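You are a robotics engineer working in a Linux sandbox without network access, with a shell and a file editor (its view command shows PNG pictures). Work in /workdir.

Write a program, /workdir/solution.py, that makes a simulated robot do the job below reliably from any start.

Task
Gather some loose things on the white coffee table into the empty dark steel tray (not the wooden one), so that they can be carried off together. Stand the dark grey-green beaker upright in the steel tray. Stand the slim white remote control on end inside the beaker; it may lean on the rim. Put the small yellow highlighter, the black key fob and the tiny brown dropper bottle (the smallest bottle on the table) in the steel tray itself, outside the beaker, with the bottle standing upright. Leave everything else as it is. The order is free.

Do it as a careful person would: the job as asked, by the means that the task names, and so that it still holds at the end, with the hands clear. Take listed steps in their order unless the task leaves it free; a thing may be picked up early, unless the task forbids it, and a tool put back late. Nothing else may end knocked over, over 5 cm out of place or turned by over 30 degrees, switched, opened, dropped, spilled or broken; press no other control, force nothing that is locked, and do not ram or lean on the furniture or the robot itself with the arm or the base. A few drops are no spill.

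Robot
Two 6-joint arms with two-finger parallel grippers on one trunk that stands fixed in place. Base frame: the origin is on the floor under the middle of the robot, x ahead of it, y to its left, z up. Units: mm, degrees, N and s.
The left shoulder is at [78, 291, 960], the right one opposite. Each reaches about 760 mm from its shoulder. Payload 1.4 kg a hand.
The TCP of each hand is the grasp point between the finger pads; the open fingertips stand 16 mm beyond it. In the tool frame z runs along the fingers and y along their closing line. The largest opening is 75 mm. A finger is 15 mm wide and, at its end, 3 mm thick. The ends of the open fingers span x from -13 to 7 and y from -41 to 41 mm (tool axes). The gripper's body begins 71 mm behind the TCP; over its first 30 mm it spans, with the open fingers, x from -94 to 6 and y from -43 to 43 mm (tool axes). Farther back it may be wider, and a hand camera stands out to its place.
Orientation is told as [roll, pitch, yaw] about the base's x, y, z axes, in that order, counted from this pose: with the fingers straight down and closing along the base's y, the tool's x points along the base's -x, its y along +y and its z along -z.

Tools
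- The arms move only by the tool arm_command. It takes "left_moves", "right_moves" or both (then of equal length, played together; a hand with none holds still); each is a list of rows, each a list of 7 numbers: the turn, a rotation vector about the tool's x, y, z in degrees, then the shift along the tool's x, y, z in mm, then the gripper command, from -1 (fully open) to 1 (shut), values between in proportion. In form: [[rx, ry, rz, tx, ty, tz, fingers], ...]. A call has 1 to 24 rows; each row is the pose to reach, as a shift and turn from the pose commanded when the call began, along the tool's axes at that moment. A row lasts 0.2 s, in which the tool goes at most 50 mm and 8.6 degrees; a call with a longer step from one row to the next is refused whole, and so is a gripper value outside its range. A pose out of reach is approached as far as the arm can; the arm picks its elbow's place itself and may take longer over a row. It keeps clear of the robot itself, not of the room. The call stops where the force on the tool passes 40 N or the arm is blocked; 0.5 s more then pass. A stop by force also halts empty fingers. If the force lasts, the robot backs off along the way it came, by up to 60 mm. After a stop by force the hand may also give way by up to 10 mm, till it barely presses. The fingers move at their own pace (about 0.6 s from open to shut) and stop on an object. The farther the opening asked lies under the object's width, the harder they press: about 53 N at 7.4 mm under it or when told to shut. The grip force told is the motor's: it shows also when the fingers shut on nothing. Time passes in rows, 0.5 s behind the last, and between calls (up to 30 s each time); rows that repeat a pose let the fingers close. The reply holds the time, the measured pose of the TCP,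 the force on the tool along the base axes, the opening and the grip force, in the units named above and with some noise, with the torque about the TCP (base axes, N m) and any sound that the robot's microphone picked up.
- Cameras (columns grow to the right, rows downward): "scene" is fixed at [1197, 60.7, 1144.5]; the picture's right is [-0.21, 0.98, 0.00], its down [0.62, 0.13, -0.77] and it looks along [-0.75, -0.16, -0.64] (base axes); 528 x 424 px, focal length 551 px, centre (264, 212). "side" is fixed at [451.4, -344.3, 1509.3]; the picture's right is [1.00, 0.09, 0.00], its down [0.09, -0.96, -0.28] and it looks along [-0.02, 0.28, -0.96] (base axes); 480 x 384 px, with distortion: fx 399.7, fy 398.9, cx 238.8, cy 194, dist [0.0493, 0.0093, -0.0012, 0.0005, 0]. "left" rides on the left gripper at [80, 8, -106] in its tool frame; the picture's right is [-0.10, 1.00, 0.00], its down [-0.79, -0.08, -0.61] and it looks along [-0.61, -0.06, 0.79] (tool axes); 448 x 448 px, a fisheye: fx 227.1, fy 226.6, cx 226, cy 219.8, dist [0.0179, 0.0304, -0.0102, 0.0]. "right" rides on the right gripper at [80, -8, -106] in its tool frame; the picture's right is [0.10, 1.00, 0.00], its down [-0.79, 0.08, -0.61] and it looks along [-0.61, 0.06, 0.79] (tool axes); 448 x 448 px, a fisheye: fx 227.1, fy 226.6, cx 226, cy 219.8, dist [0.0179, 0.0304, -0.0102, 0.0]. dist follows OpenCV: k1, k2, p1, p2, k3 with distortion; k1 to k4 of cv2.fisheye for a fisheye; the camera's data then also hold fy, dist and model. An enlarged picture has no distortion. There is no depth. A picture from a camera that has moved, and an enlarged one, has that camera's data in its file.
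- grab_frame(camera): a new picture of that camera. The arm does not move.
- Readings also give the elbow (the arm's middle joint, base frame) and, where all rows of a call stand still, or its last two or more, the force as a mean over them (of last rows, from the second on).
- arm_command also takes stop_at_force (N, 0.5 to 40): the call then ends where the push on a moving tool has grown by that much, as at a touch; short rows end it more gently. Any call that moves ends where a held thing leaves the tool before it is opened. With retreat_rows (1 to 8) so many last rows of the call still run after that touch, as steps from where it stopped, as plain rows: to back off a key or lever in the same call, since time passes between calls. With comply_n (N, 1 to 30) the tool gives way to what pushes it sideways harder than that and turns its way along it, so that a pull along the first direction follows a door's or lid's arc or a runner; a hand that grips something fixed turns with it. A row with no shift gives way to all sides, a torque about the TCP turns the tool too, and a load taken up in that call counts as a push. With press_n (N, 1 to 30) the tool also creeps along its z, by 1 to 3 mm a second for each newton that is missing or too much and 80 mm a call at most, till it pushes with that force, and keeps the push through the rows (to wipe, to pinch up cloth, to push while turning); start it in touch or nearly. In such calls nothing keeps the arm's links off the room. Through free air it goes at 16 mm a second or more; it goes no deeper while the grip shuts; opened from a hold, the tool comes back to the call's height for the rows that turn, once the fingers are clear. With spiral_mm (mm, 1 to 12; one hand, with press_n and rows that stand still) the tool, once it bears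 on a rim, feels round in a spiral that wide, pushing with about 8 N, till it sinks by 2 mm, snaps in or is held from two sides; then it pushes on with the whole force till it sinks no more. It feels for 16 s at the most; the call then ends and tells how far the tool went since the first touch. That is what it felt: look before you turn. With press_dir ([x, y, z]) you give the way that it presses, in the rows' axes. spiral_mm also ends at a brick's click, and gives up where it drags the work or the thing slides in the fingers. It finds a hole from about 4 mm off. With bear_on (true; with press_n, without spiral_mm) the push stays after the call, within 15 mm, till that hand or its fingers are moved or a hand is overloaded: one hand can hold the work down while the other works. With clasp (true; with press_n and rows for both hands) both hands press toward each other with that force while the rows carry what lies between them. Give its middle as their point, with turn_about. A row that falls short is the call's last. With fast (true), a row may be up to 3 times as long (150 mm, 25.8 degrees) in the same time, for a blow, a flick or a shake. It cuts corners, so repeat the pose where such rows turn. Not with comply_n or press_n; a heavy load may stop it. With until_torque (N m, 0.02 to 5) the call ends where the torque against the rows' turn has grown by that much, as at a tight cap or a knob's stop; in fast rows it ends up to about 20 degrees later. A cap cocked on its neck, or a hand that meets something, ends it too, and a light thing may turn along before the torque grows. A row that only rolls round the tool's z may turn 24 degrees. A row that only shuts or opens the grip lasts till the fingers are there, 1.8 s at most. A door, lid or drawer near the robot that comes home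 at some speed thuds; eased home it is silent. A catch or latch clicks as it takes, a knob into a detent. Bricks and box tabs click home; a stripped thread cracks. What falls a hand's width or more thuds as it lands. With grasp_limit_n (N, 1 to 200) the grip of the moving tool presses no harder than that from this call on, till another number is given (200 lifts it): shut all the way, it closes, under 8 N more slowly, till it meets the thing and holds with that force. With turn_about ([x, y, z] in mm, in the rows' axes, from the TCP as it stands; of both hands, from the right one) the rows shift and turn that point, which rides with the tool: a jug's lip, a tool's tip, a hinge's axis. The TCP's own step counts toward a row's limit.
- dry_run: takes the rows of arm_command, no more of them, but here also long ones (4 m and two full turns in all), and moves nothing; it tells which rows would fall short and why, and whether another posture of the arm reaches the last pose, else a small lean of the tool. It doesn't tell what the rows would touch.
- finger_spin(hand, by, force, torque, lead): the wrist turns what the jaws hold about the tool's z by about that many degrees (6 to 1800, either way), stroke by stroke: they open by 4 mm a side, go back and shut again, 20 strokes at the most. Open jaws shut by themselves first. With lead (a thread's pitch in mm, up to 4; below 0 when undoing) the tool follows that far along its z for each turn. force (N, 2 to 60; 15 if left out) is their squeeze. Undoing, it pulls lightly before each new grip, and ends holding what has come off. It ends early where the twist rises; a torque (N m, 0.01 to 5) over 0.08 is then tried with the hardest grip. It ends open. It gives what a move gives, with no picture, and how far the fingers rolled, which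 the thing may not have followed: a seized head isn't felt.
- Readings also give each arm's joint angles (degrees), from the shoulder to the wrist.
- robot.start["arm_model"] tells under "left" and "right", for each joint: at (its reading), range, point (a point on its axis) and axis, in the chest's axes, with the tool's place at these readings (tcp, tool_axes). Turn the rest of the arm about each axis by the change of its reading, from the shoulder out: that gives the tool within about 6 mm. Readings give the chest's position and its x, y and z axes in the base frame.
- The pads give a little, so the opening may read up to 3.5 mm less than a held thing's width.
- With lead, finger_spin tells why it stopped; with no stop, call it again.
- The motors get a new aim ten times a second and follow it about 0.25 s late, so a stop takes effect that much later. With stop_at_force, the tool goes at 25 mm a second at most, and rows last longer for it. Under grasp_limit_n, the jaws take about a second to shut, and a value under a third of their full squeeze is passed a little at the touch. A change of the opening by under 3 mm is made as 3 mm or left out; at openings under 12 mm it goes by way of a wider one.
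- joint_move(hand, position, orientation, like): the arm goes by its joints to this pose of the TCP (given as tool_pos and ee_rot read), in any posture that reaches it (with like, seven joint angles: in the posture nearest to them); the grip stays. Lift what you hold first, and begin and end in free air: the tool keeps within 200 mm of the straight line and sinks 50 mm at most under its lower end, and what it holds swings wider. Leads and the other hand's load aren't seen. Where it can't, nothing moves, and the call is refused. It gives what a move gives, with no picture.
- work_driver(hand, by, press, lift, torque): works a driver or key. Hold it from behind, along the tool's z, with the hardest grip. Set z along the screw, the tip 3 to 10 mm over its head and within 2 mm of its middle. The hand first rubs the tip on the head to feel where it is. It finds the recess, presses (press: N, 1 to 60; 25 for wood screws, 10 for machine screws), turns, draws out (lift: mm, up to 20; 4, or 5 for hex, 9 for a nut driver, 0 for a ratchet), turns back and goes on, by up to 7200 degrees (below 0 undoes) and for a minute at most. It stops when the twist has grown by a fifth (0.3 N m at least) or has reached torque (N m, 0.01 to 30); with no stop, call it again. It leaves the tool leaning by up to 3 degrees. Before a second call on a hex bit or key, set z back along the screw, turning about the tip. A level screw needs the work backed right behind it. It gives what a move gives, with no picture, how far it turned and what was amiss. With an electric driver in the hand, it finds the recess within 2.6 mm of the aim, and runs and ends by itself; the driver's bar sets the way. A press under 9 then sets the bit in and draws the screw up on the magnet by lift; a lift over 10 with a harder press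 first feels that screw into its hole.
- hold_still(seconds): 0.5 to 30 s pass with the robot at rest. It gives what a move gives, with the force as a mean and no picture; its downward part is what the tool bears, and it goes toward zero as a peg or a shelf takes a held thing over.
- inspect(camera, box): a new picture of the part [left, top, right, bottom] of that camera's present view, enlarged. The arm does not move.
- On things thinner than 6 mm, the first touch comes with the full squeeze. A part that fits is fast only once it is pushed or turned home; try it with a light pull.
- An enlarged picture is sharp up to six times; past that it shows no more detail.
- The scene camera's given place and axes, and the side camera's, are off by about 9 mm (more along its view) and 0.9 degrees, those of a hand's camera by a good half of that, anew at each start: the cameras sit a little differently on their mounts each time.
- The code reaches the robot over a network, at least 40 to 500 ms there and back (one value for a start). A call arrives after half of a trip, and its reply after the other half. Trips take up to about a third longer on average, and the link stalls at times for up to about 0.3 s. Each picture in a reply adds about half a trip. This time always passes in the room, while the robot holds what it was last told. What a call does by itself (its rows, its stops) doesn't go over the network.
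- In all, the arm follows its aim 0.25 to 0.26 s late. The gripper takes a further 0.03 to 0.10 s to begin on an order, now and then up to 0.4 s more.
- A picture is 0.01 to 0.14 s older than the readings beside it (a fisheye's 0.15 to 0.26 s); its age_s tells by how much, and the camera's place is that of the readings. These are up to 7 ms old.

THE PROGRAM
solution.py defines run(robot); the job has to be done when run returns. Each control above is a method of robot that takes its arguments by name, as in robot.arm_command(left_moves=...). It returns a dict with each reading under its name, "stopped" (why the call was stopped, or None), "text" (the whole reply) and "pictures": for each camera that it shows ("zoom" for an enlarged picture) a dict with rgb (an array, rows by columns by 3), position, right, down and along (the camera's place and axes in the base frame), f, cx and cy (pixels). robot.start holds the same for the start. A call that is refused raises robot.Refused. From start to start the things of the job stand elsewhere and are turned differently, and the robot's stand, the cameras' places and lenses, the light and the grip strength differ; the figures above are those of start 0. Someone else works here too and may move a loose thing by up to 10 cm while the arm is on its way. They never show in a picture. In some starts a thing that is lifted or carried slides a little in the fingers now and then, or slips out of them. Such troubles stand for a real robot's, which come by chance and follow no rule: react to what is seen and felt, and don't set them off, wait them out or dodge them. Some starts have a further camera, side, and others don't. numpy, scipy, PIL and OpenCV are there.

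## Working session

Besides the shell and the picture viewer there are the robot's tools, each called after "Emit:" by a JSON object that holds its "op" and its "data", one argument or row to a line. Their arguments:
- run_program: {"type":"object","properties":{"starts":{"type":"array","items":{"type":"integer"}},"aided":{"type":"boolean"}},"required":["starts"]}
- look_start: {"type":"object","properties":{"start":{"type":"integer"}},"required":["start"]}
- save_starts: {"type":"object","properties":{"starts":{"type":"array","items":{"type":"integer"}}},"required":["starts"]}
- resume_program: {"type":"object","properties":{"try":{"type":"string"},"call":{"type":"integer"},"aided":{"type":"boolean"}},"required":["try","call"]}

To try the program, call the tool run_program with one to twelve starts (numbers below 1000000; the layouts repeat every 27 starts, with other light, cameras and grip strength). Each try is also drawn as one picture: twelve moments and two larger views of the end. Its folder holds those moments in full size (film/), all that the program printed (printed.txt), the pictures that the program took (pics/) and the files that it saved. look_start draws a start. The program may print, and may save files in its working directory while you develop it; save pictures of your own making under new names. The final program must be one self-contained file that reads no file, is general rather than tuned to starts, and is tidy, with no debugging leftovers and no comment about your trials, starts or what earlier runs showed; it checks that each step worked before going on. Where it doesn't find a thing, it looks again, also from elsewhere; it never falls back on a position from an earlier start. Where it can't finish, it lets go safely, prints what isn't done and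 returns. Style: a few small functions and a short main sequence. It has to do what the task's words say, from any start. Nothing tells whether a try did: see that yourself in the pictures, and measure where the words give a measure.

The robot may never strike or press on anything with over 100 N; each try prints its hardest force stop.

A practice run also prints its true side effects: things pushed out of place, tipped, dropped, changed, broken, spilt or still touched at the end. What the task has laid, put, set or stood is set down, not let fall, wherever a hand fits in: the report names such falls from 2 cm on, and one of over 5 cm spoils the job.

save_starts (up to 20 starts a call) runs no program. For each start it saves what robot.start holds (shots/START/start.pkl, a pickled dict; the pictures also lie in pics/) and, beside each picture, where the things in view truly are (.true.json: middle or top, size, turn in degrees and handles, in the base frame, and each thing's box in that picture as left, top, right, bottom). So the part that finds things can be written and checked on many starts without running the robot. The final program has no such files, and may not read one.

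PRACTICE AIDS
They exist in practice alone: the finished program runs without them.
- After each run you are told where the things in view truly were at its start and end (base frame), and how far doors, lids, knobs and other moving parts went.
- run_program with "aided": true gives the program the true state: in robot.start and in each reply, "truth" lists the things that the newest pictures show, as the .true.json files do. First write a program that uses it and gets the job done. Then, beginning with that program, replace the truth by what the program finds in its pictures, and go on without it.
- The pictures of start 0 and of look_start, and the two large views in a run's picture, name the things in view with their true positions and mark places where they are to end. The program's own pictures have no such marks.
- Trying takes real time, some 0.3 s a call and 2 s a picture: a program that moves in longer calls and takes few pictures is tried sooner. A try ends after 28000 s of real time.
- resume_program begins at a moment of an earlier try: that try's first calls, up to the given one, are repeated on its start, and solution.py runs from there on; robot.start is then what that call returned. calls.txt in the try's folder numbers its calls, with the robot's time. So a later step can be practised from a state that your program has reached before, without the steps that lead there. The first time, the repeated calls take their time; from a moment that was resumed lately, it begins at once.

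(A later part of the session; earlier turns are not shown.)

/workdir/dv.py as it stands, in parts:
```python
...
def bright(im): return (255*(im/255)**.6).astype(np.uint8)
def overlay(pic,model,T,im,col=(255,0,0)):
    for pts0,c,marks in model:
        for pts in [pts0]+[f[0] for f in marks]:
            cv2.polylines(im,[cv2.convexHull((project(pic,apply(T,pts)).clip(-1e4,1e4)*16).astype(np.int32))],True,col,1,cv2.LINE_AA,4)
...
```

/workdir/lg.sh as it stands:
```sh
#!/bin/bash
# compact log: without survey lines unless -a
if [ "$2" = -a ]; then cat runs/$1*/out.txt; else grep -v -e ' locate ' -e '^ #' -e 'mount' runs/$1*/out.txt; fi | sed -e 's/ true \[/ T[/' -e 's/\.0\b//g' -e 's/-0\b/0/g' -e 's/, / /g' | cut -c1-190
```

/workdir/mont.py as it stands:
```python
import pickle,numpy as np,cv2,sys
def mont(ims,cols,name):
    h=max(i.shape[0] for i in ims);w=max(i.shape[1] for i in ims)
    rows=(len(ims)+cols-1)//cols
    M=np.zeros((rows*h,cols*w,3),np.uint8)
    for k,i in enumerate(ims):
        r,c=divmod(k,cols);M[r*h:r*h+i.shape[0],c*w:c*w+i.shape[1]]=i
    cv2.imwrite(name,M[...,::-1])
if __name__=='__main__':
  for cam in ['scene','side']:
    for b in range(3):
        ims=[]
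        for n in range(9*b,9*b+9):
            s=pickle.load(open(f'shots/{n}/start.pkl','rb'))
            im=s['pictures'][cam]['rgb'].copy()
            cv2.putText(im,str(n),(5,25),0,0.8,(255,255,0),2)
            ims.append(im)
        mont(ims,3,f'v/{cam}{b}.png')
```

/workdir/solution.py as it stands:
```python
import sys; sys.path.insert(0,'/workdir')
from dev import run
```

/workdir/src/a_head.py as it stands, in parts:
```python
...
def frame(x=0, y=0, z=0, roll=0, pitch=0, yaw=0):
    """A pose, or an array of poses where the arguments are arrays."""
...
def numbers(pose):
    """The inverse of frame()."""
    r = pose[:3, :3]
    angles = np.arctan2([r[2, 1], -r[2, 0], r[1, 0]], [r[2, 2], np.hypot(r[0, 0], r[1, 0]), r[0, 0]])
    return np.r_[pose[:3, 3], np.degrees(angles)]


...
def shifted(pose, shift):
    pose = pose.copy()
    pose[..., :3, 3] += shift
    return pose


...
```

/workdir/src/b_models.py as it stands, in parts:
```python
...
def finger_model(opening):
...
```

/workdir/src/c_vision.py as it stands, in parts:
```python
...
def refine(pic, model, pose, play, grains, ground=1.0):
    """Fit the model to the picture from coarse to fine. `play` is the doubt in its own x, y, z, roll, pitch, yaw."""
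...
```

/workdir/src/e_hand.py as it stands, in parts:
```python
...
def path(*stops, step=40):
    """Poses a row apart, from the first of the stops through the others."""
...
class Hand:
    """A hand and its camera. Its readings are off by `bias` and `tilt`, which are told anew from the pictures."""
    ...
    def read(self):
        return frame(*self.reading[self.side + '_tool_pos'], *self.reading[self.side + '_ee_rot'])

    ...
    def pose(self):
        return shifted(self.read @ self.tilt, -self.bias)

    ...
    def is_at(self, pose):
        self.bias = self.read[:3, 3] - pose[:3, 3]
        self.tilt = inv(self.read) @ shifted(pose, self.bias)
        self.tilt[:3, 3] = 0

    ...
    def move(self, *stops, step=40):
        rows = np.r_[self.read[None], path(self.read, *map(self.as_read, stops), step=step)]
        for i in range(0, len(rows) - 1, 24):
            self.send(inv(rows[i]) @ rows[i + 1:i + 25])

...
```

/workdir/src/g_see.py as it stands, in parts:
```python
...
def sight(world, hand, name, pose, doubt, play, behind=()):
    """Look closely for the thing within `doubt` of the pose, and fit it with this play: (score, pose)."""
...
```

```bash
cd /workdir && ./lg.sh 015_start2; ./lg.sh 015_start6; ls runs/015*
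```

```text
    right tray [569 3 473 0 0 -4] bias [0 0 2.9] [-1.1 -2.8 0]
    left tray [535 17 473 0 0 -2] bias [0 0 -12.8] [1.3 0.1 0]
c22 t71 PLAN left bottle tray_places cost 6 from [378 255 462 0 -25 0] to [518 85 464 0 -25 -22]
  #7 c27 approach bottle 0.54 [388 242 452 3 4 0] d[4.7 -12.3 -8.6 3.1 4.3 0] op 56 T[380 240 459] yaw -90 z [425 493]
  c35 lower [378 255 462 0 -25 0] off [0.7 0.3 1 0.1 0.3 0.1] calls 7 slack 21.4 F [0.2 0.6 3]
  #8 c39 check_load bottle 0.47 [377 255 496 3 4 19] d[2.4 -1.1 6.4 2.8 3.2 19.3] op 26.9 T[370 246 487] yaw -90 z [452 522]
  #9 c43 tray 0.52 bias [4.7 -12.3 -21.4] -> [11.6 -11.8 -12.7] [0.4 1.5 0.7]
  #10 c45 check_load bottle 0.47 [508 80 512 1 5 -1] d[1.4 -3.1 -1.3 1.8 2.9 1.7] op 26.9 T[508 83 510] yaw -113 z [475 546]
  c58 lower [505 89 458 -3 -33 -23] off [3.5 -1.5 4.7 0 0.8 0] calls 8 slack 11.2 F [3.7 -1.6 -1.3]
  #11 c62 confirm bottle 0.50 [514 83 466 1 1 -3] d[1.3 0.2 3.4 1.1 0.9 0] op 55.8 T[519 79 463] yaw -115 z [429 497]
c62 t194 PLAN left highlighter tray_places cost 6 from [472 236 442 0 -20 73] to [410 22 444 0 -20 -82]
  #12 c68 approach highlighter 0.07 [472 230 468 -3 18 76] d[-1.9 -11.1 36.5 -2.8 18 3.1] op 45.8 T[543 225 431] yaw 77 z [425 437]
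>> the highlighter is not where it was
    left tray [538 11 473 0 0 -2] bias [0 0 -8.5] [0.5 0.2 0]
c80 t239 PLAN left highlighter nearer_places cost 6 from [546 243 459 0 -30 -1] to [456 273 459 0 -30 -1]
  #17 c84 approach highlighter 0.65 [549 226 427 2 -3 76] d[0.4 0.3 -3.8 2.3 -2.8 2.2] op 74.9 T[543 225 431] yaw 77 z [425 437]
  c98 lower [545 243 459 0 -30 1] off [2.7 0.6 -6.6 0.3 -1.1 0.4] calls 13 slack 10.9 F [2.2 0.4 3.6]
  #18 c102 confirm highlighter 0.12 [447 284 433 28 -9 112] d[-10.8 27.7 2 27.5 -8.7 35.8] op 74.9 T[502 249 431] yaw 11 z [425 437]
>> the highlighter did not come to rest as it should
    left tray [536 11 473 0 0 -2] bias [0 0 -9.7] [0.6 0.1 0]
c113 t308 PLAN left highlighter tray_places cost 5 from [502 252 442 0 -20 9] to [410 15 445 0 -20 -82]
  #23 c118 approach highlighter 0.63 [509 252 424 0 -4 9] d[2.6 -1.1 -7 0 -3.9 0.3] op 45.8 T[502 249 431] yaw 11 z [425 437]
  c124 lower [502 252 442 0 -20 9] off [0.4 0.2 14.1 0.3 1.1 0.3] calls 5 slack 13.3 F [2.4 0.3 3.4]
  #24 c128 check_load highlighter 0.61 [496 257 453 0 -2 10] d[0.5 3.1 -13.1 0.2 -2.4 1.3] op 21.1 T[488 256 452] yaw 12 z [445 458]
  #25 c132 tray 0.22 bias [2.6 -1.1 -16.7] -> [2.6 -1.1 -16.7] [0.6 0.1 0]
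  #26 c134 check_load highlighter 0.62 [410 9 492 0 0 -82] d[-2.2 -2 -1.4 0.1 0.5 0.2] op 21.1 T[414 27 490] yaw -80 z [482 498]
  c146 lower [412 16 459 1 -17 -83] off [2.1 -2 4.3 0 0.4 0.3] calls 8 slack 11 F [-1 0.6 4]
  #27 c150 confirm highlighter 0.69 [413 8 435 1 -2 -81] d[2.4 -2.6 1.7 1.2 -1.6 0.8] op 46.1 T[416 26 435] yaw -79 z [429 441]
c150 t399 PLAN left fob nearer_places cost 129 from [668 270 475 27 -14 -58] to [478 270 475 27 -14 -58]
  #28 c155 approach fob 0.65 [644 273 441 1 -1 60] d[-5.1 3.2 9.3 1.5 0.5 0.9] op 75 T[648 282 432] yaw 61 z [425 440]
  #29 c159 approach fob 0.64 [649 269 431 2 -1 60] d[0.2 0.1 0.6 2.1 -1.4 0.2] op 75 T[648 282 432] yaw 61 z [425 440]
  #30 c163 approach fob 0.64 [649 269 432 2 -1 59] d[0.5 0 0.8 2.3 0.8 0.6] op 75 T[648 282 432] yaw 61 z [425 440]
  #31 c167 approach fob 0.63 [649 270 432 3 -1 59] d[0.6 0.3 0.1 3.1 0.8 0.2] op 75 T[648 282 432] yaw 61 z [425 440]
  c174 lower [668 270 475 27 -14 -57] off [-41.4 -23 45.4 -3.8 0.2 -2.5] calls 5 slack -2.3 F [4.1 0.9 -6]
  #32 c178 confirm fob 0.04 [439 231 433 3 -7 85] d[-20.6 -28.4 1.7 3.5 -7.2 26] op 75 T[648 282 432] yaw 61 z [425 440]
>> the fob did not come to rest as it should
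    left tray [538 9 473 0 0 -2] bias [0 0 -7.2] [0.3 0.4 0]
c190 t493 PLAN left fob nearer_places cost 44 from [627 288 460 0 -50 15] to [437 288 460 0 -50 15]
  #37 c194 approach fob 0.56 [651 276 431 1 -2 61] d[1.9 8.9 -1.7 0.6 -1.6 2.4] op 75 T[648 282 432] yaw 61 z [425 440]
  c203 lower [626 287 460 0 -50 18] off [-3.7 0 4.2 0.1 0.2 0.2] calls 8 slack 0.9 F [2.1 0.5 -2]
  #38 c207 confirm fob 0.59 [452 254 433 -1 0 56] d[-7 -3.1 0.4 -1.2 0.1 -5] op 75 T[460 269 432] yaw 61 z [425 440]
c207 t550 PLAN left fob tray_places cost 10 from [438 232 442 0 -25 56] to [443 90 444 0 -25 -62]
  #39 c212 approach fob 0.61 [454 255 430 1 -1 58] d[1.7 1.1 -2.7 1.1 -1.2 2.1] op 57.9 T[460 269 432] yaw 61 z [425 440]
  c219 lower [439 232 442 0 -25 58] off [1.5 0.9 9.1 0.4 0.3 0.3] calls 6 slack 19.2 F [1.4 -1.3 3.4]
  #40 c223 check_load fob 0.61 [444 262 458 1 -2 57] d[-1.7 6.3 -8.7 1.6 -1.6 -1.4] op 33.3 T[448 275 457] yaw 59 z [449 465]
  #41 c227 tray 0.28 bias [3.6 10 -11.5] -> [0.1 11.8 -4.5] [0.3 0.7 0.2]
  #42 c229 check_load fob 0.65 [458 64 487 -1 -1 -63] d[-1.5 0.5 0.7 0.8 0.4 0.6] op 33.3 T[461 81 494] yaw -60 z [486 502]
  c246 lower [442 94 454 1 -23 -61] off [2.8 -2.9 -6.5 0 -1.2 0.1] calls 13 slack 17.6 F [2.2 -1.5 0.8]
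  #43 c250 confirm fob 0.58 [460 69 427 2 -1 -60] d[4.9 1.5 -7 1.6 0.6 1.9] op 58.2 T[462 84 436] yaw -59 z [429 444]
    right tray [561 12 473 0 0 -5] bias [0 0 11.2] [0.3 -3.4 0]
c267 t711 PLAN right beaker tray_places cost 7 from [503 -323 530 5 -5 -16] to [512 -41 530 5 -5 -81]
  #50 c271 approach beaker 0.76 [540 -298 463 0 -2 -1] d[18.5 -11 -17.3 0.1 -2.2 0] op 40 T[533 -295 479] yaw -57 z [425 533]
  #51 c275 approach beaker 0.77 [522 -289 480 -1 -2 -1] d[0 -1.9 0.6 0.6 -2 0] op 40 T[533 -295 479] yaw -57 z [425 533]
  c285 lower [495 -317 530 5 -5 -31] off [0.4 0.1 -2 0.1 0.1 0] calls 8 slack 8.5 F [-6.9 1.8 3.9]
  #52 c289 check_load beaker 0.66 [504 -288 500 0 2 7] d[0.8 -2 2.5 0.1 0.2 7.9] op 5.8 T[519 -296 496] yaw -65 z [438 554]
  #53 c294 tray 0.28 bias [18 -12.9 -6.7] -> [28.2 -4.1 -11.8] [3.1 -3.5 0.8]
  #54 c296 check_load beaker 0.61 [519 -41 546 3 -3 -38] d[2 -1.4 -2.9 0.2 0.4 0.4] op 5.8 T[542 -43 538] yaw -110 z [482 593]
  c302 lower [463 -35 531 5 -5 -81] off [2 1.9 10.7 0.1 0.2 0] calls 5 slack 6.8 F [4.2 2.2 -1.7]
  #55 c306 confirm beaker 0.69 [504 -36 491 1 -3 -42] d[1.9 1.8 10.1 0.9 -2.9 0] op 39.7 T[525 -36 483] yaw -115 z [429 537]
c306 t812 PLAN right remote in_beaker cost 4 from [355 -298 442 0 10 -125] to [502 -43 549 0 -80 80]
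  #56 c311 approach remote 0.77 [356 -280 437 0 -3 -126] d[-26.9 -23.1 2.3 0.5 -2.9 0.9] op 65.8 T[382 -277 433] yaw -121 z [425 442]
  #57 c316 approach remote 0.82 [376 -264 433 0 -3 -126] d[2 -1.6 -1.4 0.1 -3.1 0.2] op 65.8 T[382 -277 433] yaw -121 z [425 442]
  c325 lower [345 -302 442 0 10 -126] off [0.4 0.3 12 0.3 0.5 0] calls 5 slack 14.5 F [0.9 0.7 5.4]
  #58 c329 check_load remote 0.82 [364 -259 460 0 -4 -124] d[2.7 0.1 -12.1 1.5 -3.1 1.4] op 41.8 T[374 -276 458] yaw -119 z [448 468]
  #59 c334 sight_beaker beaker 0.09 [462 -28 518 4 3 -42] d[-41.2 8 36.8 3.7 3.5 0] op 41.4 T[525 -36 483] yaw -115 z [429 537]
  #60 c336 check_load remote 0.49 [399 -100 629 156 -88 -160] d[1.8 0.7 0.6 0.7 -4.3 -1.1] op 41.4 T[404 -132 623] yaw 53 z [554 692]
  c349 lower [490 -36 553 0 -72 -2] off [2.9 1.5 10.2 4.1 -1.1 -3.9] calls 11 slack 22.2 F [2.5 1.5 -3.4]
    right tray [563 13 473 0 0 -5] bias [0 0 13.5] [0.3 -3.2 0.2]
    left tray [539 12 473 0 0 -3] bias [0 0 -4.9] [0.2 0.7 0]
    right tray [552 19 473 0 0 -5] bias [0 0 7.6] [0.5 -2.8 0]
    left tray [539 21 473 0 0 -3] bias [0 0 -7.6] [1.3 0.4 0]
    right tray [569 -31 473 0 0 -4] bias [0 0 -13.2] [-5.4 -2.3 0]
    left tray [531 15 473 0 0 -3] bias [0 0 -9.8] [0.1 0.3 0]
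>> Not in place: remote
end c403 t1087 cpu116 {'hold_still': 253 'inspect': 49 'arm_command': 657 'grab_frame': 14}
    right tray [476 47 473 0 0 7] bias [0 0 -4.4] [-4 0.8 0]
    left tray [429 64 473 0 0 2] bias [0 0 -5.4] [-3.4 2.1 0]
    right tray [466 87 473 0 0 6] bias [0 0 5.5] [-1.1 1.1 0.1]
    left tray [418 60 473 0 0 2] bias [0 0 0] [-4.2 2.7 0.2]
    right tray [428 85 473 0 0 5] bias [0 0 1.5] [0 5.7 0.1]
    left tray [414 57 473 0 0 2] bias [0 0 1.1] [-4.5 2.9 0.2]
    right tray [425 89 473 0 0 6] bias [0 0 9] [1.1 5.4 0]
    left tray [405 49 473 0 0 2] bias [0 0 10.2] [-6.3 3.6 0.3]
    right tray [427 89 473 0 0 6] bias [0 0 7.8] [1 5.3 0.1]
    left tray [403 51 473 0 0 2] bias [0 0 6.6] [-5.6 3.8 0.4]
    right tray [434 83 473 0 0 5] bias [0 0 1.9] [0.1 4.7 0.1]
    left tray [420 61 473 0 0 2] bias [0 0 -3.9] [-3.8 2.4 0.2]
c128 t299 PLAN left bottle tray_places cost 5 from [304 337 466 0 -5 0] to [429 129 466 0 -5 -38]
  #44 c132 approach bottle 0.39 [323 334 447 -3 8 0] d[14.4 -3.6 -15 -3.2 8.1 0] op 56.1 T[330 340 459] yaw -90 z [425 493]
  c140 lower [304 337 466 0 -5 0] off [0.2 0.1 1 0 0.1 0.1] calls 7 slack 24.4 F [0.4 0.2 1.5]
  #45 c144 check_load bottle 0.40 [333 359 474 2 3 -9] d[31 21.5 -17.8 2.4 2 -9.3] op 27.1 T[325 333 488] yaw -92 z [453 523]
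  #46 c150 tray 0.49 bias [14.4 -3.6 -18.8] -> [45.9 -8.3 0.6] [-7.7 0.3 2.7]
  #47 c152 check_load bottle 0.39 [401 137 496 -8 5 3] d[10.4 5 -6.7 -4.5 8.2 -11.7] op 27.1 T[418 92 534] yaw -70 z [500 568]
  c165 lower [366 93 482 -1 -16 26] off [0.4 0.5 -15 0.1 0.1 0.3] calls 11 slack 17.5 F [-3.3 2.8 3.6]
  #48 c169 confirm bottle 0.00 [421 119 475 -1 -3 5] d[18.3 -16.7 12 -1.3 -3 0] op 55.8 T[421 90 463] yaw -72 z [429 497]
>> the bottle did not come to rest as it should
    left tray [424 61 473 0 0 2] bias [0 0 0.8] [-4.6 2.7 0.4]
c184 t438 PLAN left highlighter tray_places cost 4 from [456 267 441 0 0 -17] to [298 52 443 0 0 -58]
  #53 c189 approach highlighter 0.60 [493 280 405 1 -1 -16] d[35.5 13.5 -26 0.6 0.7 0.5] op 45.9 T[492 282 431] yaw -13 z [425 437]
  #54 c192 approach highlighter 0.64 [480 267 434 -1 0 -16] d[5.3 0.1 2.4 -1.4 0 0.2] op 45.9 T[492 282 431] yaw -13 z [425 437]
  c199 lower [471 268 442 0 -15 -16] off [1.7 0.2 20 0.9 1.7 0] calls 6 slack 14 F [0.3 0.2 9.2]
  #55 c203 check_load highlighter 0.61 [462 266 448 -1 1 -16] d[5.2 -1.7 -17.6 -1.8 0.5 0.5] op 21.4 T[475 282 445] yaw -12 z [439 452]
  #56 c207 tray 0.28 bias [23.3 13.6 -22.8] -> [47.5 12.3 -1.8] [-4.2 0.8 2.3]
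  #57 c209 check_load highlighter 0.61 [279 45 473 1 -3 64] d[1.4 0.9 0.8 1.6 1.1 0.1] op 21.1 T[321 41 487] yaw 66 z [479 494]
  c224 lower [295 35 461 -1 -16 62] off [0 0.8 -9.5 0.6 0.2 0] calls 13 slack 15.2 F [1.6 -2.2 0.4]
  #58 c228 confirm highlighter 0.66 [296 42 418 1 -5 67] d[-3.7 0.8 -15.3 0.9 -5 5] op 46.2 T[336 39 435] yaw 68 z [429 441]
c228 t535 PLAN left fob nearer_places cost 7 from [589 277 475 -34 -33 60] to [459 247 475 -34 -33 60]
  #59 c234 approach fob 0.67 [592 316 421 -1 1 -2] d[2.9 18.8 -9.8 -1.2 0.9 3.3] op 74.9 T[642 325 432] yaw -2 z [425 440]
  c243 lower [590 278 475 -34 -33 64] off [-9.7 0.1 -1 0.4 0.4 0.1] calls 7 slack 2.6 F [-1.3 0.1 0]
  #60 c247 confirm fob 0.64 [451 271 432 -1 1 -1] d[-8.1 3.1 1.3 -1.1 1.3 1.2] op 74.9 T[508 302 432] yaw -1 z [425 440]
c247 t587 PLAN left fob tray_places cost 6 from [446 271 442 0 -15 -1] to [312 121 446 0 -15 2]
  #61 c252 approach fob 0.64 [446 269 433 -2 3 -2] d[-4.9 -1.8 2.4 -1.7 3.4 -1.5] op 58.1 T[508 302 432] yaw -1 z [425 440]
  c261 lower [446 271 442 0 -15 -2] off [0.6 0.3 8.2 0.1 0.5 0.1] calls 7 slack 13.2 F [2.1 0.4 0.9]
  #62 c265 check_load fob 0.66 [444 269 453 -3 3 -3] d[5.3 -1.9 -10.6 -2.6 1.3 0.3] op 33.7 T[495 297 457] yaw -1 z [448 466]
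  #63 c269 tray 0.36 bias [45.6 28.5 -9.2] -> [49 23.4 -11.7] [1.7 -5 1.3]
  #64 c271 check_load fob 0.70 [308 119 496 7 -5 3] d[1.5 0.2 -1.6 0.8 0.5 0.4] op 33.3 T[359 137 496] yaw 4 z [487 505]
  c282 lower [294 121 457 1 -15 2] off [0.9 0.3 3 0.3 0.7 0.1] calls 10 slack 24 F [0.5 0 3.2]
  #65 c286 confirm fob 0.65 [300 123 441 4 -1 1] d[-6.4 1.8 6.2 4.5 0.7 0.8] op 58.4 T[358 141 436] yaw 2 z [429 444]
    right tray [447 86 473 0 0 6] bias [0 0 9.6] [0.4 2.7 0]
    left tray [421 54 473 0 0 3] bias [0 0 15] [-4.8 2.5 0.1]
    right tray [456 86 473 0 0 6] bias [0 0 10.6] [0.5 1.8 0]
c322 t757 PLAN right beaker tray_places cost 5 from [599 -207 526 6 -25 -3] to [499 20 528 6 -25 -17]
  #79 c327 approach beaker 0.71 [619 -189 468 0 -1 0] d[14.4 -20.8 -11.3 0.4 -1.4 0] op 39.9 T[616 -190 479] yaw 162 z [425 533]
  #80 c334 approach beaker 0.71 [604 -173 480 0 -1 0] d[0.9 -1.5 0.9 0.2 -1.3 0] op 39.9 T[616 -190 479] yaw 162 z [425 533]
  c348 lower [600 -210 526 6 -30 -3] off [0 0.3 -1 0.1 0 0] calls 10 slack 11.1 F [-8.6 0.7 6.8]
  #81 c352 check_load beaker 0.46 [588 -172 489 1 0 -2] d[6.9 1.6 2.1 1.5 -2.9 -2.2] op 5 T[593 -194 489] yaw 160 z [432 546]
  #82 c358 tray 0.53 bias [13.5 -19.5 0.2] -> [33.2 -13.1 0.9] [-2.8 0.4 0.5]
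  #83 c360 check_load beaker 0.46 [493 44 541 -3 1 7] d[-4.7 -2.2 0.7 0.2 1.7 6] op 5 T[524 25 541] yaw 166 z [484 597]
  c374 lower [496 6 527 4 -29 7] off [3.3 2.3 3.7 0.3 0.5 0.1] calls 9 slack 10.2 F [2 0.9 -1.1]
  #84 c378 confirm beaker 0.62 [497 46 484 -1 -2 13] d[1.8 2 2.8 -1.5 -2.1 0] op 39.9 T[526 29 483] yaw 174 z [429 537]
c378 t885 PLAN right remote in_beaker cost 5 from [368 -281 442 0 10 -62] to [490 44 549 0 -80 20]
  #85 c384 approach remote 0.05 [338 -237 444 1 -8 -65] d[-6.4 0.8 9.6 0.6 -8.2 -3.1] op 65.7 T[340 -255 433] yaw -64 z [425 442]
>> the remote is not where it was
    right tray [430 92 473 0 0 6] bias [0 0 14.4] [1.6 5.4 0.2]
c400 t936 PLAN right remote in_beaker cost 5 from [353 -276 442 0 15 -60] to [493 45 550 0 -75 0]
  #92 c405 approach remote 0.78 [334 -249 416 2 4 -63] d[6.3 -17 -17.8 1.8 3.7 -2.5] op 65.7 T[340 -255 433] yaw -64 z [425 442]
  c416 lower [351 -277 442 0 15 -63] off [0.7 0.2 4.9 0.3 0.6 0] calls 9 slack 18.1 F [2.8 -2.4 -1.1]
  #93 c420 check_load remote 0.77 [319 -235 463 3 4 -61] d[0.1 -3.7 -3.7 3.9 3.6 2.3] op 42.2 T[333 -253 460] yaw -62 z [451 469]
>> there is no place for the remote as it is held
    right tray [433 93 473 0 0 6] bias [0 0 14.8] [1.7 4.2 0.1]
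c437 t1007 PLAN right remote in_beaker cost 5 from [343 -273 442 0 10 -64] to [495 45 549 0 -80 10]
  #100 c442 approach remote 0.77 [324 -249 415 4 3 -66] d[2.8 -20.6 -18.7 4 2.8 -1.9] op 66 T[329 -254 433] yaw -68 z [425 442]
  #101 c445 approach remote 0.80 [320 -233 435 4 3 -66] d[-1.8 -1.9 0.8 3.5 2.6 0.1] op 66 T[329 -254 433] yaw -68 z [425 442]
  c453 lower [342 -277 442 0 15 -66] off [0.8 0.2 4.7 0.3 0.4 0.1] calls 7 slack 18.6 F [1.5 0.4 1.8]
  #102 c457 check_load remote 0.76 [314 -232 462 2 3 -63] d[0.1 0.7 -2.9 2.7 2.6 2.4] op 42.2 T[322 -251 460] yaw -65 z [451 469]
  #103 c461 sight_beaker beaker 0.51 [505 66 483 2 2 13] d[3 20.4 1 1.7 2.2 0] op 42.2 T[526 29 483] yaw 174 z [429 537]
  #104 c463 check_load remote 0.50 [374 -81 618 13 -73 -15] d[0.1 0.5 0.4 1.1 0.3 0.1] op 42.2 T[385 -87 613] yaw -18 z [545 682]
  #105 c467 sight_beaker beaker 0.47 [507 39 483 0 2 13] d[4.9 -7 1.3 0.3 2 0] op 42.2 T[526 29 483] yaw 174 z [429 537]
  #106 c469 check_load remote 0.51 [392 -71 619 15 -76 -3] d[0.2 0.1 0 1.4 0.4 0.3] op 42.2 T[405 -81 614] yaw -7 z [545 683]
  #107 c473 sight_beaker beaker 0.48 [500 48 482 0 2 13] d[-2.1 1.7 0.4 0.3 2.1 0] op 42.2 T[526 29 483] yaw 174 z [429 537]
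  #108 c475 check_load remote 0.51 [397 -66 620 14 -77 -2] d[0.3 0 0.2 0.6 0.3 0.2] op 42.2 T[409 -77 616] yaw -6 z [547 685]
  c485 lower [490 42 548 8 -77 8] off [1.6 1.5 9.1 1.5 0.9 -1.6] calls 7 slack 8.7 F [3.3 3.4 -6.9]
    right tray [437 94 473 0 0 6] bias [0 0 14] [1.8 3.9 0.1]
    left tray [417 55 473 0 0 2] bias [0 0 4.7] [-4.7 2.2 0.2]
    right tray [429 85 473 0 0 6] bias [0 0 -3.3] [0.8 5.6 0.1]
>> Everything is in the tray.
end c516 t1211 cpu149 {'hold_still': 320 'inspect': 70 'arm_command': 655 'grab_frame': 21}
runs/015_start2:
calls.txt
film
film.png
log.pkl
out.txt
pics
printed.txt
sheet0.jpg
sheet1.jpg
solution.py

runs/015_start6:
calls.txt
film
film.png
log.pkl
out.txt
pics
printed.txt
sheet0.jpg
sheet1.jpg
sheet2.jpg
solution.py
```

```bash
cd /workdir && cat > build.sh <<'EOF'
#!/bin/bash
# concatenates the parts into one file (default solution.py)
python3 - "$1" <<'PY'
import glob,sys
parts=[open(f).read().strip('\n') for f in sorted(glob.glob('/workdir/src/[a-y]_*.py'))]
open(sys.argv[1] or '/workdir/solution.py','w').write('\n\n\n'.join(parts)+'\n')
PY
EOF
chmod +x build.sh; echo "from dev import run" > stub.py
grep mount runs/015*/out.txt
cat > t13.py <<'EOF'
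from dv import *
ims=[]
for f in sys.argv[1:]:
  for i,e in enumerate(pickle.load(open(f+'/log.pkl','rb'))):
    if e['kind']=='check_load':
        pic=Picture(*e['pic']); print(f[5:],i,e['name'],numbers(inv(e['hand'])@e['fit']))
        if len(ims)<12 and e['name'] in FLAT:
            im=bright(pic.rgb).copy(); overlay(pic,MODEL[e['name']],e['fit'],im); overlay(pic,finger_model(e['opening']),e['hand'],im,(0,255,0)); ims.append(cv2.resize(im[::-1,::-1],(330,330)))
mont(ims,4,'v/a.jpg')
EOF
python3 t13.py runs/015*
```

```text
runs/015_start2/out.txt:right mount [-6.0 4.6 3.8]
runs/015_start2/out.txt:left mount [-1.3 3.0 -1.6]
runs/015_start6/out.txt:right mount [5.7 -3.1 -8.5]
runs/015_start6/out.txt:left mount [1.8 -5.2 1.3]
015_start2 8 bottle [ 9.2 -1.3  0.6 11.8 26.9 21.8]
015_start2 10 bottle [10.6 -2.6 -1.5 14.9 29.3 24.6]
015_start2 24 highlighter [ -3.3  -0.6 -24.8  -0.9  16.6   0.9]
015_start2 26 highlighter [ -2.2  -2.9 -26.5  -1.1  17.1   0.7]
015_start2 40 fob [ 20.5  -1.1 -29.4  -0.8  23.2  -1.2]
015_start2 42 fob [ 19.8  -2.6 -29.8  -1.8  22.8  -1.7]
015_start2 52 beaker [  3.6  32.4 -50.4  -0.9   7.   38.1]
015_start2 54 beaker [  5.1  33.7 -53.7  -0.7   6.7  38.6]
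015_start2 58 remote [-46.1  -0.5 -28.    1.2 -13.8   1.3]
015_start2 60 remote [-46.1   0.5 -29.9   2.4 -18.1   0. ]
015_start6 45 bottle [ 33.7  22.2 -24.3   1.5   7.   -9.3]
015_start6 47 bottle [ 44.4  23.5 -32.6  -4.4  15.3 -21. ]
015_start6 55 highlighter [ -2.4  -0.  -29.2  -0.5  14.7   0.6]
015_start6 57 highlighter [ -0.8  -1.  -28.9   1.1  15.8   0.6]
015_start6 62 fob [  5.    0.  -23.5  -2.1  16.   -0.3]
015_start6 64 fob [  6.   -0.5 -25.4  -1.3  15.5   0.2]
015_start6 81 beaker [-15.1  37.8 -47.3  -4.2  27.   -2. ]
015_start6 83 beaker [-18.6  35.7 -44.3  -0.9  28.9   4.7]
015_start6 93 remote [-40.8  -1.7 -23.8   3.5 -12.    2.5]
015_start6 102 remote [-44.1  -1.8 -23.7   1.7 -12.7   2.4]
015_start6 104 remote [-44.6  -1.4 -23.7   2.8 -12.4   2.3]
015_start6 106 remote [-44.6  -1.3 -23.8   4.4 -12.8   2. ]
015_start6 108 remote [-44.7  -1.3 -23.4   3.7 -12.5   1.8]
```

View /workdir/v/a.jpg

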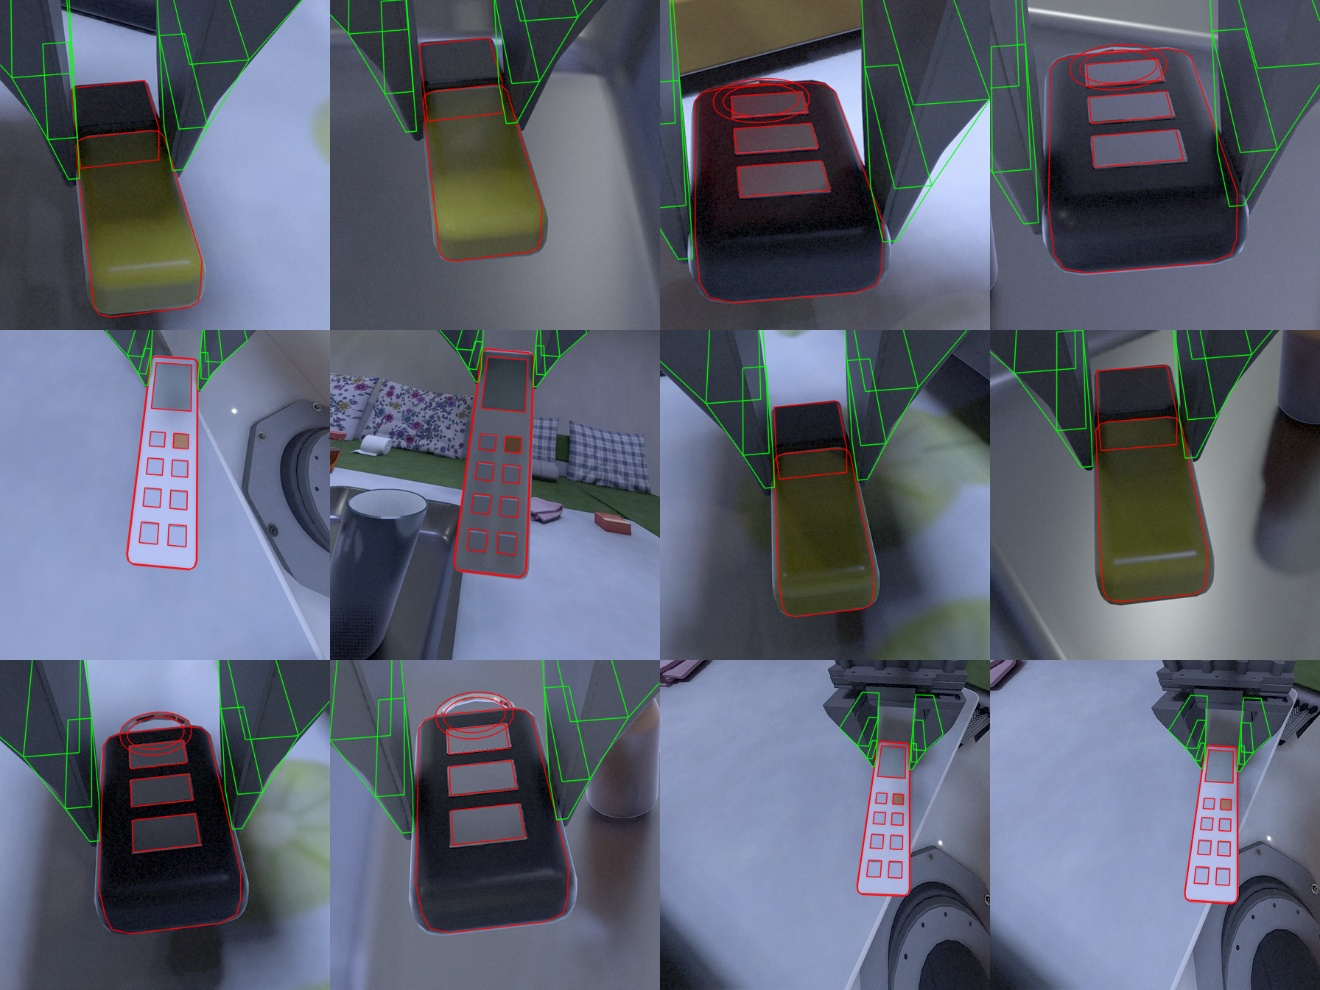

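```bash
cd /workdir && sed -n 116,130p runs/015_start2/calls.txt | cut -c1-400; cat runs/015_start2/printed.txt; ls runs/015_start2/pics | head -5; ls runs/015_start2/pics | wc -l
```

```text
116 157.2 s arm_command
117 158.3 s hold_still
118 158.5 s inspect
119 160.2 s arm_command
120 161.1 s arm_command
121 162.1 s arm_command
122 162.9 s arm_command
123 163.8 s arm_command
124 164.6 s arm_command
125 165.8 s arm_command
126 167.1 s arm_command
127 168.2 s hold_still
128 168.3 s inspect
129 173.3 s arm_command
130 174.1 s arm_command
the highlighter is not where it was
the highlighter did not come to rest as it should
the fob did not come to rest as it should
Not in place: remote
000_left.json
000_left.png
000_right.json
000_right.png
000_scene.json
166
```

```bash
cd /workdir && cat > t14.py <<'EOF'
from dv import *
from collections import defaultdict
R=defaultdict(list)
for f in sys.argv[1:]:
  for i,e in enumerate(pickle.load(open(f+'/log.pkl','rb'))):
    if e['kind']=='locate' and e['score']>.4:
        pic=Picture(*e['pic']); n=e['name']; eye=pic.pose[:3,3]; p=e['fit']
        ks=np.arange(.88,1.16,.02); sc=[]
        for k in ks:
            q=shifted(p,(p[:3,3]-eye)*(k-1)); sc.append(refine(pic,MODEL[n],q,[8,8,0,0,0,8*(n in FLAT)],(.6,),e['shade'])[0])
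        R[n].append(f'{ks[np.argmax(sc)]:.2f}({max(sc):.2f})')
for k in R: print(k,*R[k])
EOF
python3 t14.py runs/015_start2 runs/014*
cat > t15.py <<'EOF'
from dv import *
L=pickle.load(open('runs/015_start6/log.pkl','rb')); ims=[]
for i in (54,55):
    e=L[i]; pic=Picture(*e['pic']); im=bright(pic.rgb).copy(); ims.append(cv2.resize(im[::-1,::-1],(600,600)))
    overlay(pic,MODEL[e['name']],e['fit'],im); overlay(pic,finger_model(e['opening']),e['hand'],im,(0,255,0)); ims.append(cv2.resize(im[::-1,::-1],(600,600))); print(pic.rgb.shape,pic.f)
mont(ims,2,'v/a.jpg')
EOF
python3 t15.py
```

```text
remote 1.04(0.72) 1.06(0.72) 1.00(0.72) 1.04(0.69) 1.04(0.70) 1.04(0.70) 1.04(0.70) 1.04(0.70) 1.04(0.70) 1.04(0.71) 1.04(0.70) 1.04(0.70) 1.04(0.70)
beaker 1.00(0.71) 1.04(0.71) 1.00(0.55) 1.00(0.65) 1.02(0.68) 1.02(0.73) 1.02(0.71) 1.02(0.71) 1.02(0.73) 1.02(0.70) 1.02(0.73) 1.02(0.71) 1.02(0.70) 1.02(0.71)
fob 0.98(0.68) 1.00(0.68) 1.00(0.68) 1.00(0.67) 1.04(0.58) 1.04(0.57) 1.02(0.79) 1.02(0.78) 1.02(0.78) 1.02(0.77) 1.02(0.79) 1.02(0.77) 1.02(0.78) 1.02(0.77) 1.02(0.78) 1.04(0.77)
highlighter 1.00(0.70) 1.02(0.66) 1.04(0.79) 1.04(0.71) 1.06(0.61) 1.04(0.61) 1.04(0.71) 1.04(0.71) 1.04(0.70) 1.04(0.71) 1.04(0.70) 1.04(0.70) 1.04(0.71) 1.04(0.71) 1.06(0.70) 1.04(0.71) 1.06(0.70)
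bottle 1.00(0.57) 1.00(0.59) 1.00(0.59) 1.00(0.59) 1.02(0.59) 1.02(0.58) 1.04(0.60) 1.00(0.56) 1.00(0.56) 1.00(0.58) 1.00(0.55) 1.00(0.58) 1.00(0.56) 1.00(0.58) 1.00(0.56) 1.00(0.59) 1.00(0.56) 1.00(0.58) 1.00(0.56) 1.00(0.59) 1.00(0.56) 1.00(0.59) 1.00(0.55) 0.98(0.58) 1.00(0.56) 1.00(0.59)
(448, 448, 3) [595.6 595.6]
(448, 448, 3) [749.8 749.8]
```

View /workdir/v/a.jpg

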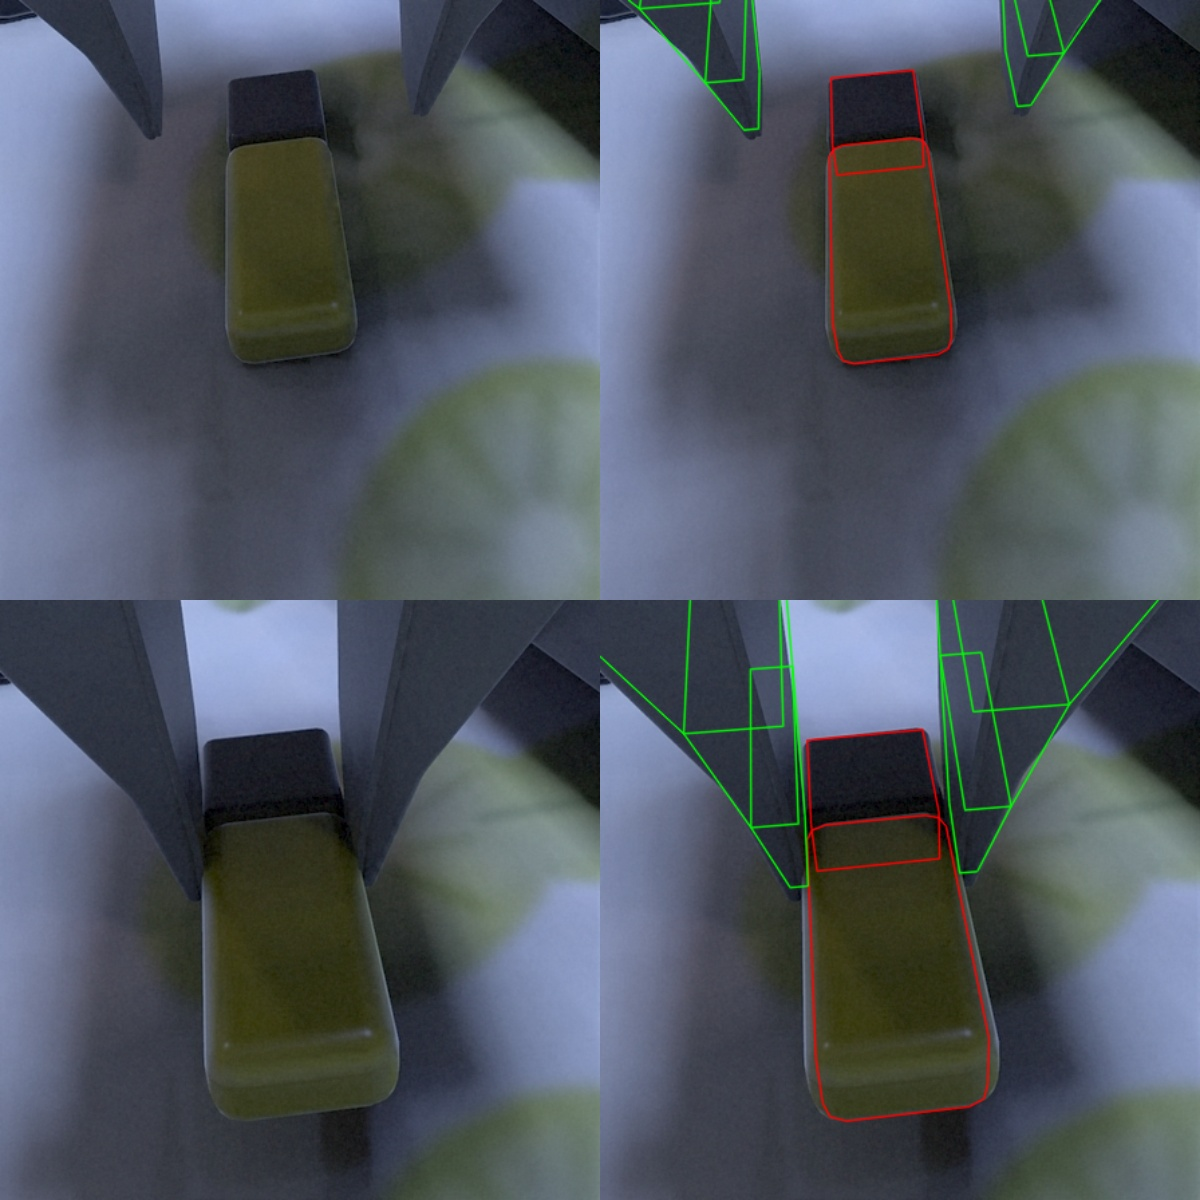

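```bash
cd /workdir && cat > x1.py <<'EOF'
from dv import *
def run(robot):
    f=open('out.txt','w')
    r=robot.grab_frame(camera='left'); robot.start={**robot.start,**r}
    h=Hand(robot,'left'); h.asked=46; h.mount=frame(*MOUNT)
    L=[e for e in pickle.load(open(RUN+'/log.pkl','rb')) if e['call']==CALL][0]
    h.is_at(L['hand']); thing=L['fit']; world={'tray':frame(500,-1000,RIM)}
    def look():
        nonlocal thing
        s,p=sight(world,h,'highlighter',thing,12,[8,8,8,2,2,4]); thing=p; return f'{s:.2f} rel {(p-h.pose)[:3,3]}'
    print(look(),file=f)
    z0=h.pose[2,3]; cmd=0; xy=thing[:2,3]
    for i,d in enumerate([20,12]+[3]*16):
        h.move(shifted(h.pose,-d*UP),step=12); cmd-=d; R=h.reading
        print(cmd,f"{h.pose[2,3]-z0:.1f}",numbers(h.pose),R['left_contact_force'],R['left_joint angles'],look() if i%2 else '',file=f,flush=True)
        if abs(R['left_contact_force'][2])>28: break
    h.move(shifted(h.pose,50*UP))
MOUNT,RUN,CALL=(-1.3,3,-1.6),'/workdir/runs/015_start2',118
EOF
echo "from x1 import run" > solution.py; grep -n "import\|sys.path" runs/015_start2/solution.py
```

```text
1:import sys; sys.path.insert(0,'/workdir')
2:from dev import run
```

Emit:
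{"op": "resume_program", "data": {
  "try": "015_start2",
  "call": 118,
  "aided": true
}}

```text
start 2: the program crashed; ended at 159 s after 0 calls; force stops 0; side effects: none; picture: runs/016_start2/film.png
truly, at the start (base frame, mm): dark green beaker middle [533.0, -295.0, 479.0], turned -57.0 degrees; steel tray top [540.0, 10.0, 427.0], turned -90.0 degrees; remote control middle [382.0, -277.0, 433.0], turned -121.0 degrees; tea cup top [533.0, -295.0, 430.0], turned -57.0 degrees; small highlighter middle [470.0, 229.0, 431.0], turned 76.0 degrees; key fob middle [648.0, 282.0, 432.0], turned 61.0 degrees; dropper bottle middle [380.0, 240.0, 459.0], turned -90.0 degrees; lid middle [380.0, 240.0, 488.0], turned -90.0 degrees; tall red tea tin lid middle [467.0, 435.0, 667.0], turned -92.0 degrees; tall red tea tin middle [467.0, 435.0, 569.0], turned -92.0 degrees; round red tea caddy lid middle [636.0, 424.0, 634.0], turned -90.0 degrees; orange tea tin lid middle [464.0, 529.0, 630.0], turned -92.0 degrees; round red tea caddy middle [636.0, 424.0, 548.0], turned -90.0 degrees; slim red tea caddy lid middle [589.0, 512.0, 614.0], turned -90.0 degrees; steel tray middle [540.0, 10.0, 449.0], turned -90.0 degrees; orange tea tin middle [464.0, 529.0, 548.0], turned -92.0 degrees
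truly, at the end (base frame, mm): dark green beaker middle [533.0, -295.0, 479.0], turned -57.0 degrees; steel tray top [540.0, 10.0, 427.0], turned -90.0 degrees; remote control middle [382.0, -277.0, 433.0], turned -121.0 degrees; tea cup top [533.0, -295.0, 430.0], turned -57.0 degrees; small highlighter middle [502.0, 249.0, 431.0], turned 11.0 degrees; key fob middle [648.0, 282.0, 432.0], turned 61.0 degrees; dropper bottle middle [519.0, 79.0, 463.0], turned -115.0 degrees; lid middle [519.0, 79.0, 492.0], turned -115.0 degrees; tall red tea tin middle [467.0, 435.0, 569.0], turned -92.0 degrees; round red tea caddy middle [636.0, 424.0, 548.0], turned -90.0 degrees; steel tray middle [540.0, 10.0, 449.0], turned -90.0 degrees; round red tea caddy lid middle [636.0, 424.0, 634.0], turned -90.0 degrees; tall red tea tin lid middle [467.0, 435.0, 667.0], turned -92.0 degrees; slim red tea caddy middle [589.0, 512.0, 537.0], turned -90.0 degrees; orange tea tin middle [464.0, 529.0, 548.0], turned -92.0 degrees; slim red tea caddy lid middle [589.0, 512.0, 614.0], turned -90.0 degrees
Traceback (most recent call last):
  File "solution.py", line 1, in <module>
    from x1 import run
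ModuleNotFoundError: No module named 'x1'
```

```bash
cd /workdir && cat > use.sh <<'EOF'
#!/bin/bash
# makes solution.py a stub for a dev module
printf "import sys; sys.path.insert(0,'/workdir')\nfrom ${1:-dev} import run\n" > /workdir/solution.py
EOF
chmod +x use.sh; rm stub.py; ./use.sh x1
```

```text
(no output)
```

Emit:
{"op": "resume_program", "data": {
  "try": "015_start2",
  "call": 118,
  "aided": true
}}

```text
start 2: the program ran to its end; ended at 188 s after 36 calls; force stops 0; side effects: none; picture: runs/017_start2/film.png
truly, at the start (base frame, mm): dark green beaker middle [533.0, -295.0, 479.0], turned -57.0 degrees; steel tray top [540.0, 10.0, 427.0], turned -90.0 degrees; remote control middle [382.0, -277.0, 433.0], turned -121.0 degrees; tea cup top [533.0, -295.0, 430.0], turned -57.0 degrees; small highlighter middle [470.0, 229.0, 431.0], turned 76.0 degrees; key fob middle [648.0, 282.0, 432.0], turned 61.0 degrees; dropper bottle middle [380.0, 240.0, 459.0], turned -90.0 degrees; lid middle [380.0, 240.0, 488.0], turned -90.0 degrees; tall red tea tin lid middle [467.0, 435.0, 667.0], turned -92.0 degrees; tall red tea tin middle [467.0, 435.0, 569.0], turned -92.0 degrees; round red tea caddy lid middle [636.0, 424.0, 634.0], turned -90.0 degrees; orange tea tin lid middle [464.0, 529.0, 630.0], turned -92.0 degrees; round red tea caddy middle [636.0, 424.0, 548.0], turned -90.0 degrees; slim red tea caddy lid middle [589.0, 512.0, 614.0], turned -90.0 degrees; steel tray middle [540.0, 10.0, 449.0], turned -90.0 degrees; orange tea tin middle [464.0, 529.0, 548.0], turned -92.0 degrees
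truly, at the end (base frame, mm): dark green beaker middle [533.0, -295.0, 479.0], turned -57.0 degrees; steel tray top [540.0, 10.0, 427.0], turned -90.0 degrees; remote control middle [382.0, -277.0, 433.0], turned -121.0 degrees; small highlighter middle [502.0, 249.0, 431.0], turned 11.0 degrees; key fob middle [648.0, 282.0, 432.0], turned 61.0 degrees; dropper bottle middle [519.0, 79.0, 463.0], turned -115.0 degrees; lid middle [519.0, 79.0, 492.0], turned -115.0 degrees; tall red tea tin middle [467.0, 435.0, 569.0], turned -92.0 degrees; round red tea caddy middle [636.0, 424.0, 548.0], turned -90.0 degrees; steel tray middle [540.0, 10.0, 449.0], turned -90.0 degrees; orange tea tin middle [464.0, 529.0, 548.0], turned -92.0 degrees; slim red tea caddy middle [589.0, 512.0, 537.0], turned -90.0 degrees; tall red tea tin lid middle [467.0, 435.0, 667.0], turned -92.0 degrees; round red tea caddy lid middle [636.0, 424.0, 634.0], turned -90.0 degrees; slim red tea caddy lid middle [589.0, 512.0, 614.0], turned -90.0 degrees; orange tea tin lid middle [464.0, 529.0, 630.0], turned -92.0 degrees
```

```bash
cd /workdir && cat runs/017*/out.txt
```

```text
0.63 rel [  7.9   1.8 -66.6]
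-20 -19.6 [502.7 250.4 469.4  -0.3 -20.2   8.4] [-4.4, 0.2, 5.1] [6.6, 98.6, 0.0, 65.8, -4.1, 94.3, 14.1] 
-32 -32.4 [503.4 250.3 456.6  -0.3 -20.3   8.4] [-3.5, 0.6, 3.7] [6.6, 101.7, 0.0, 62.0, -3.5, 94.3, 14.1] 0.61 rel [ 10.   -0.5 -34.3]
-35 -35.0 [503.7 250.8 454.   -0.3 -20.4   8.4] [-3.8, -0.6, 3.9] [6.6, 102.4, 0.0, 61.1, -3.4, 94.3, 14.1] 
-38 -37.8 [503.6 250.7 451.2  -0.3 -20.4   8.4] [-4.5, 0.0, 4.4] [6.6, 103.2, 0.0, 60.2, -3.2, 94.3, 14.1] 0.60 rel [  9.5  -1.1 -27.9]
-41 -39.5 [503.3 250.4 449.5  -0.2 -20.1   8.3] [-1.3, -0.1, 4.0] [6.7, 103.7, 0.0, 59.2, -2.5, 94.3, 14.1] 
-44 -39.8 [503.5 250.9 449.2   0.  -19.5   8.3] [-5.8, -0.4, 8.8] [6.6, 104.1, 0.0, 58.0, -1.1, 94.3, 14.1] 0.60 rel [  8.9  -1.6 -26.3]
-47 -40.0 [503.6 250.7 449.    0.1 -18.9   8.3] [-6.7, 1.3, 12.3] [6.6, 104.5, 0.0, 56.7, 0.4, 94.3, 14.1] 
-50 -40.0 [503.6 250.5 449.    0.3 -18.4   8.2] [-7.0, 0.6, 14.4] [6.6, 104.9, 0.0, 55.5, 1.8, 94.3, 14.1] 0.61 rel [  8.1  -1.1 -26.4]
-53 -40.2 [503.7 250.7 448.8   0.4 -18.    8.2] [-8.8, 1.0, 17.3] [6.6, 105.2, 0.0, 54.6, 2.8, 94.3, 14.1] 
-56 -40.4 [503.8 250.6 448.6   0.6 -17.4   8.1] [-7.8, -0.5, 19.1] [6.6, 105.7, 0.0, 53.3, 4.2, 94.4, 14.1] 0.60 rel [  4.5  -0.8 -23.9]
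-59 -40.9 [504.1 250.5 448.1   0.8 -17.    8.1] [-8.4, 0.3, 19.1] [6.6, 106.0, 0.0, 52.3, 5.3, 94.4, 14.1] 
-62 -41.2 [504.2 250.6 447.8   1.  -16.5   8. ] [-9.4, -0.8, 21.8] [6.6, 106.6, 0.0, 50.9, 6.7, 94.5, 14.1] 0.60 rel [  4.3  -0.7 -23.6]
-65 -41.4 [504.4 250.6 447.6   1.2 -15.7   8. ] [-9.1, 0.0, 23.8] [6.6, 107.3, 0.0, 48.8, 8.9, 94.5, 14.1] 
-68 -41.4 [504.6 250.9 447.6   1.5 -15.2   7.9] [-8.7, 0.4, 25.9] [6.7, 108.0, 0.0, 47.2, 10.4, 94.6, 14.1] 0.61 rel [  2.7  -0.9 -23.3]
-71 -41.6 [504.7 250.8 447.4   1.7 -14.8   7.8] [-9.0, -1.3, 27.1] [6.7, 108.4, 0.0, 46.0, 11.5, 94.7, 14.1] 
-74 -41.8 [504.8 250.7 447.2   1.9 -14.3   7.7] [-8.2, -0.5, 29.0] [6.8, 109.1, 0.0, 44.3, 13.2, 94.8, 14.1] 0.61 rel [  2.4  -0.3 -23.5]
```

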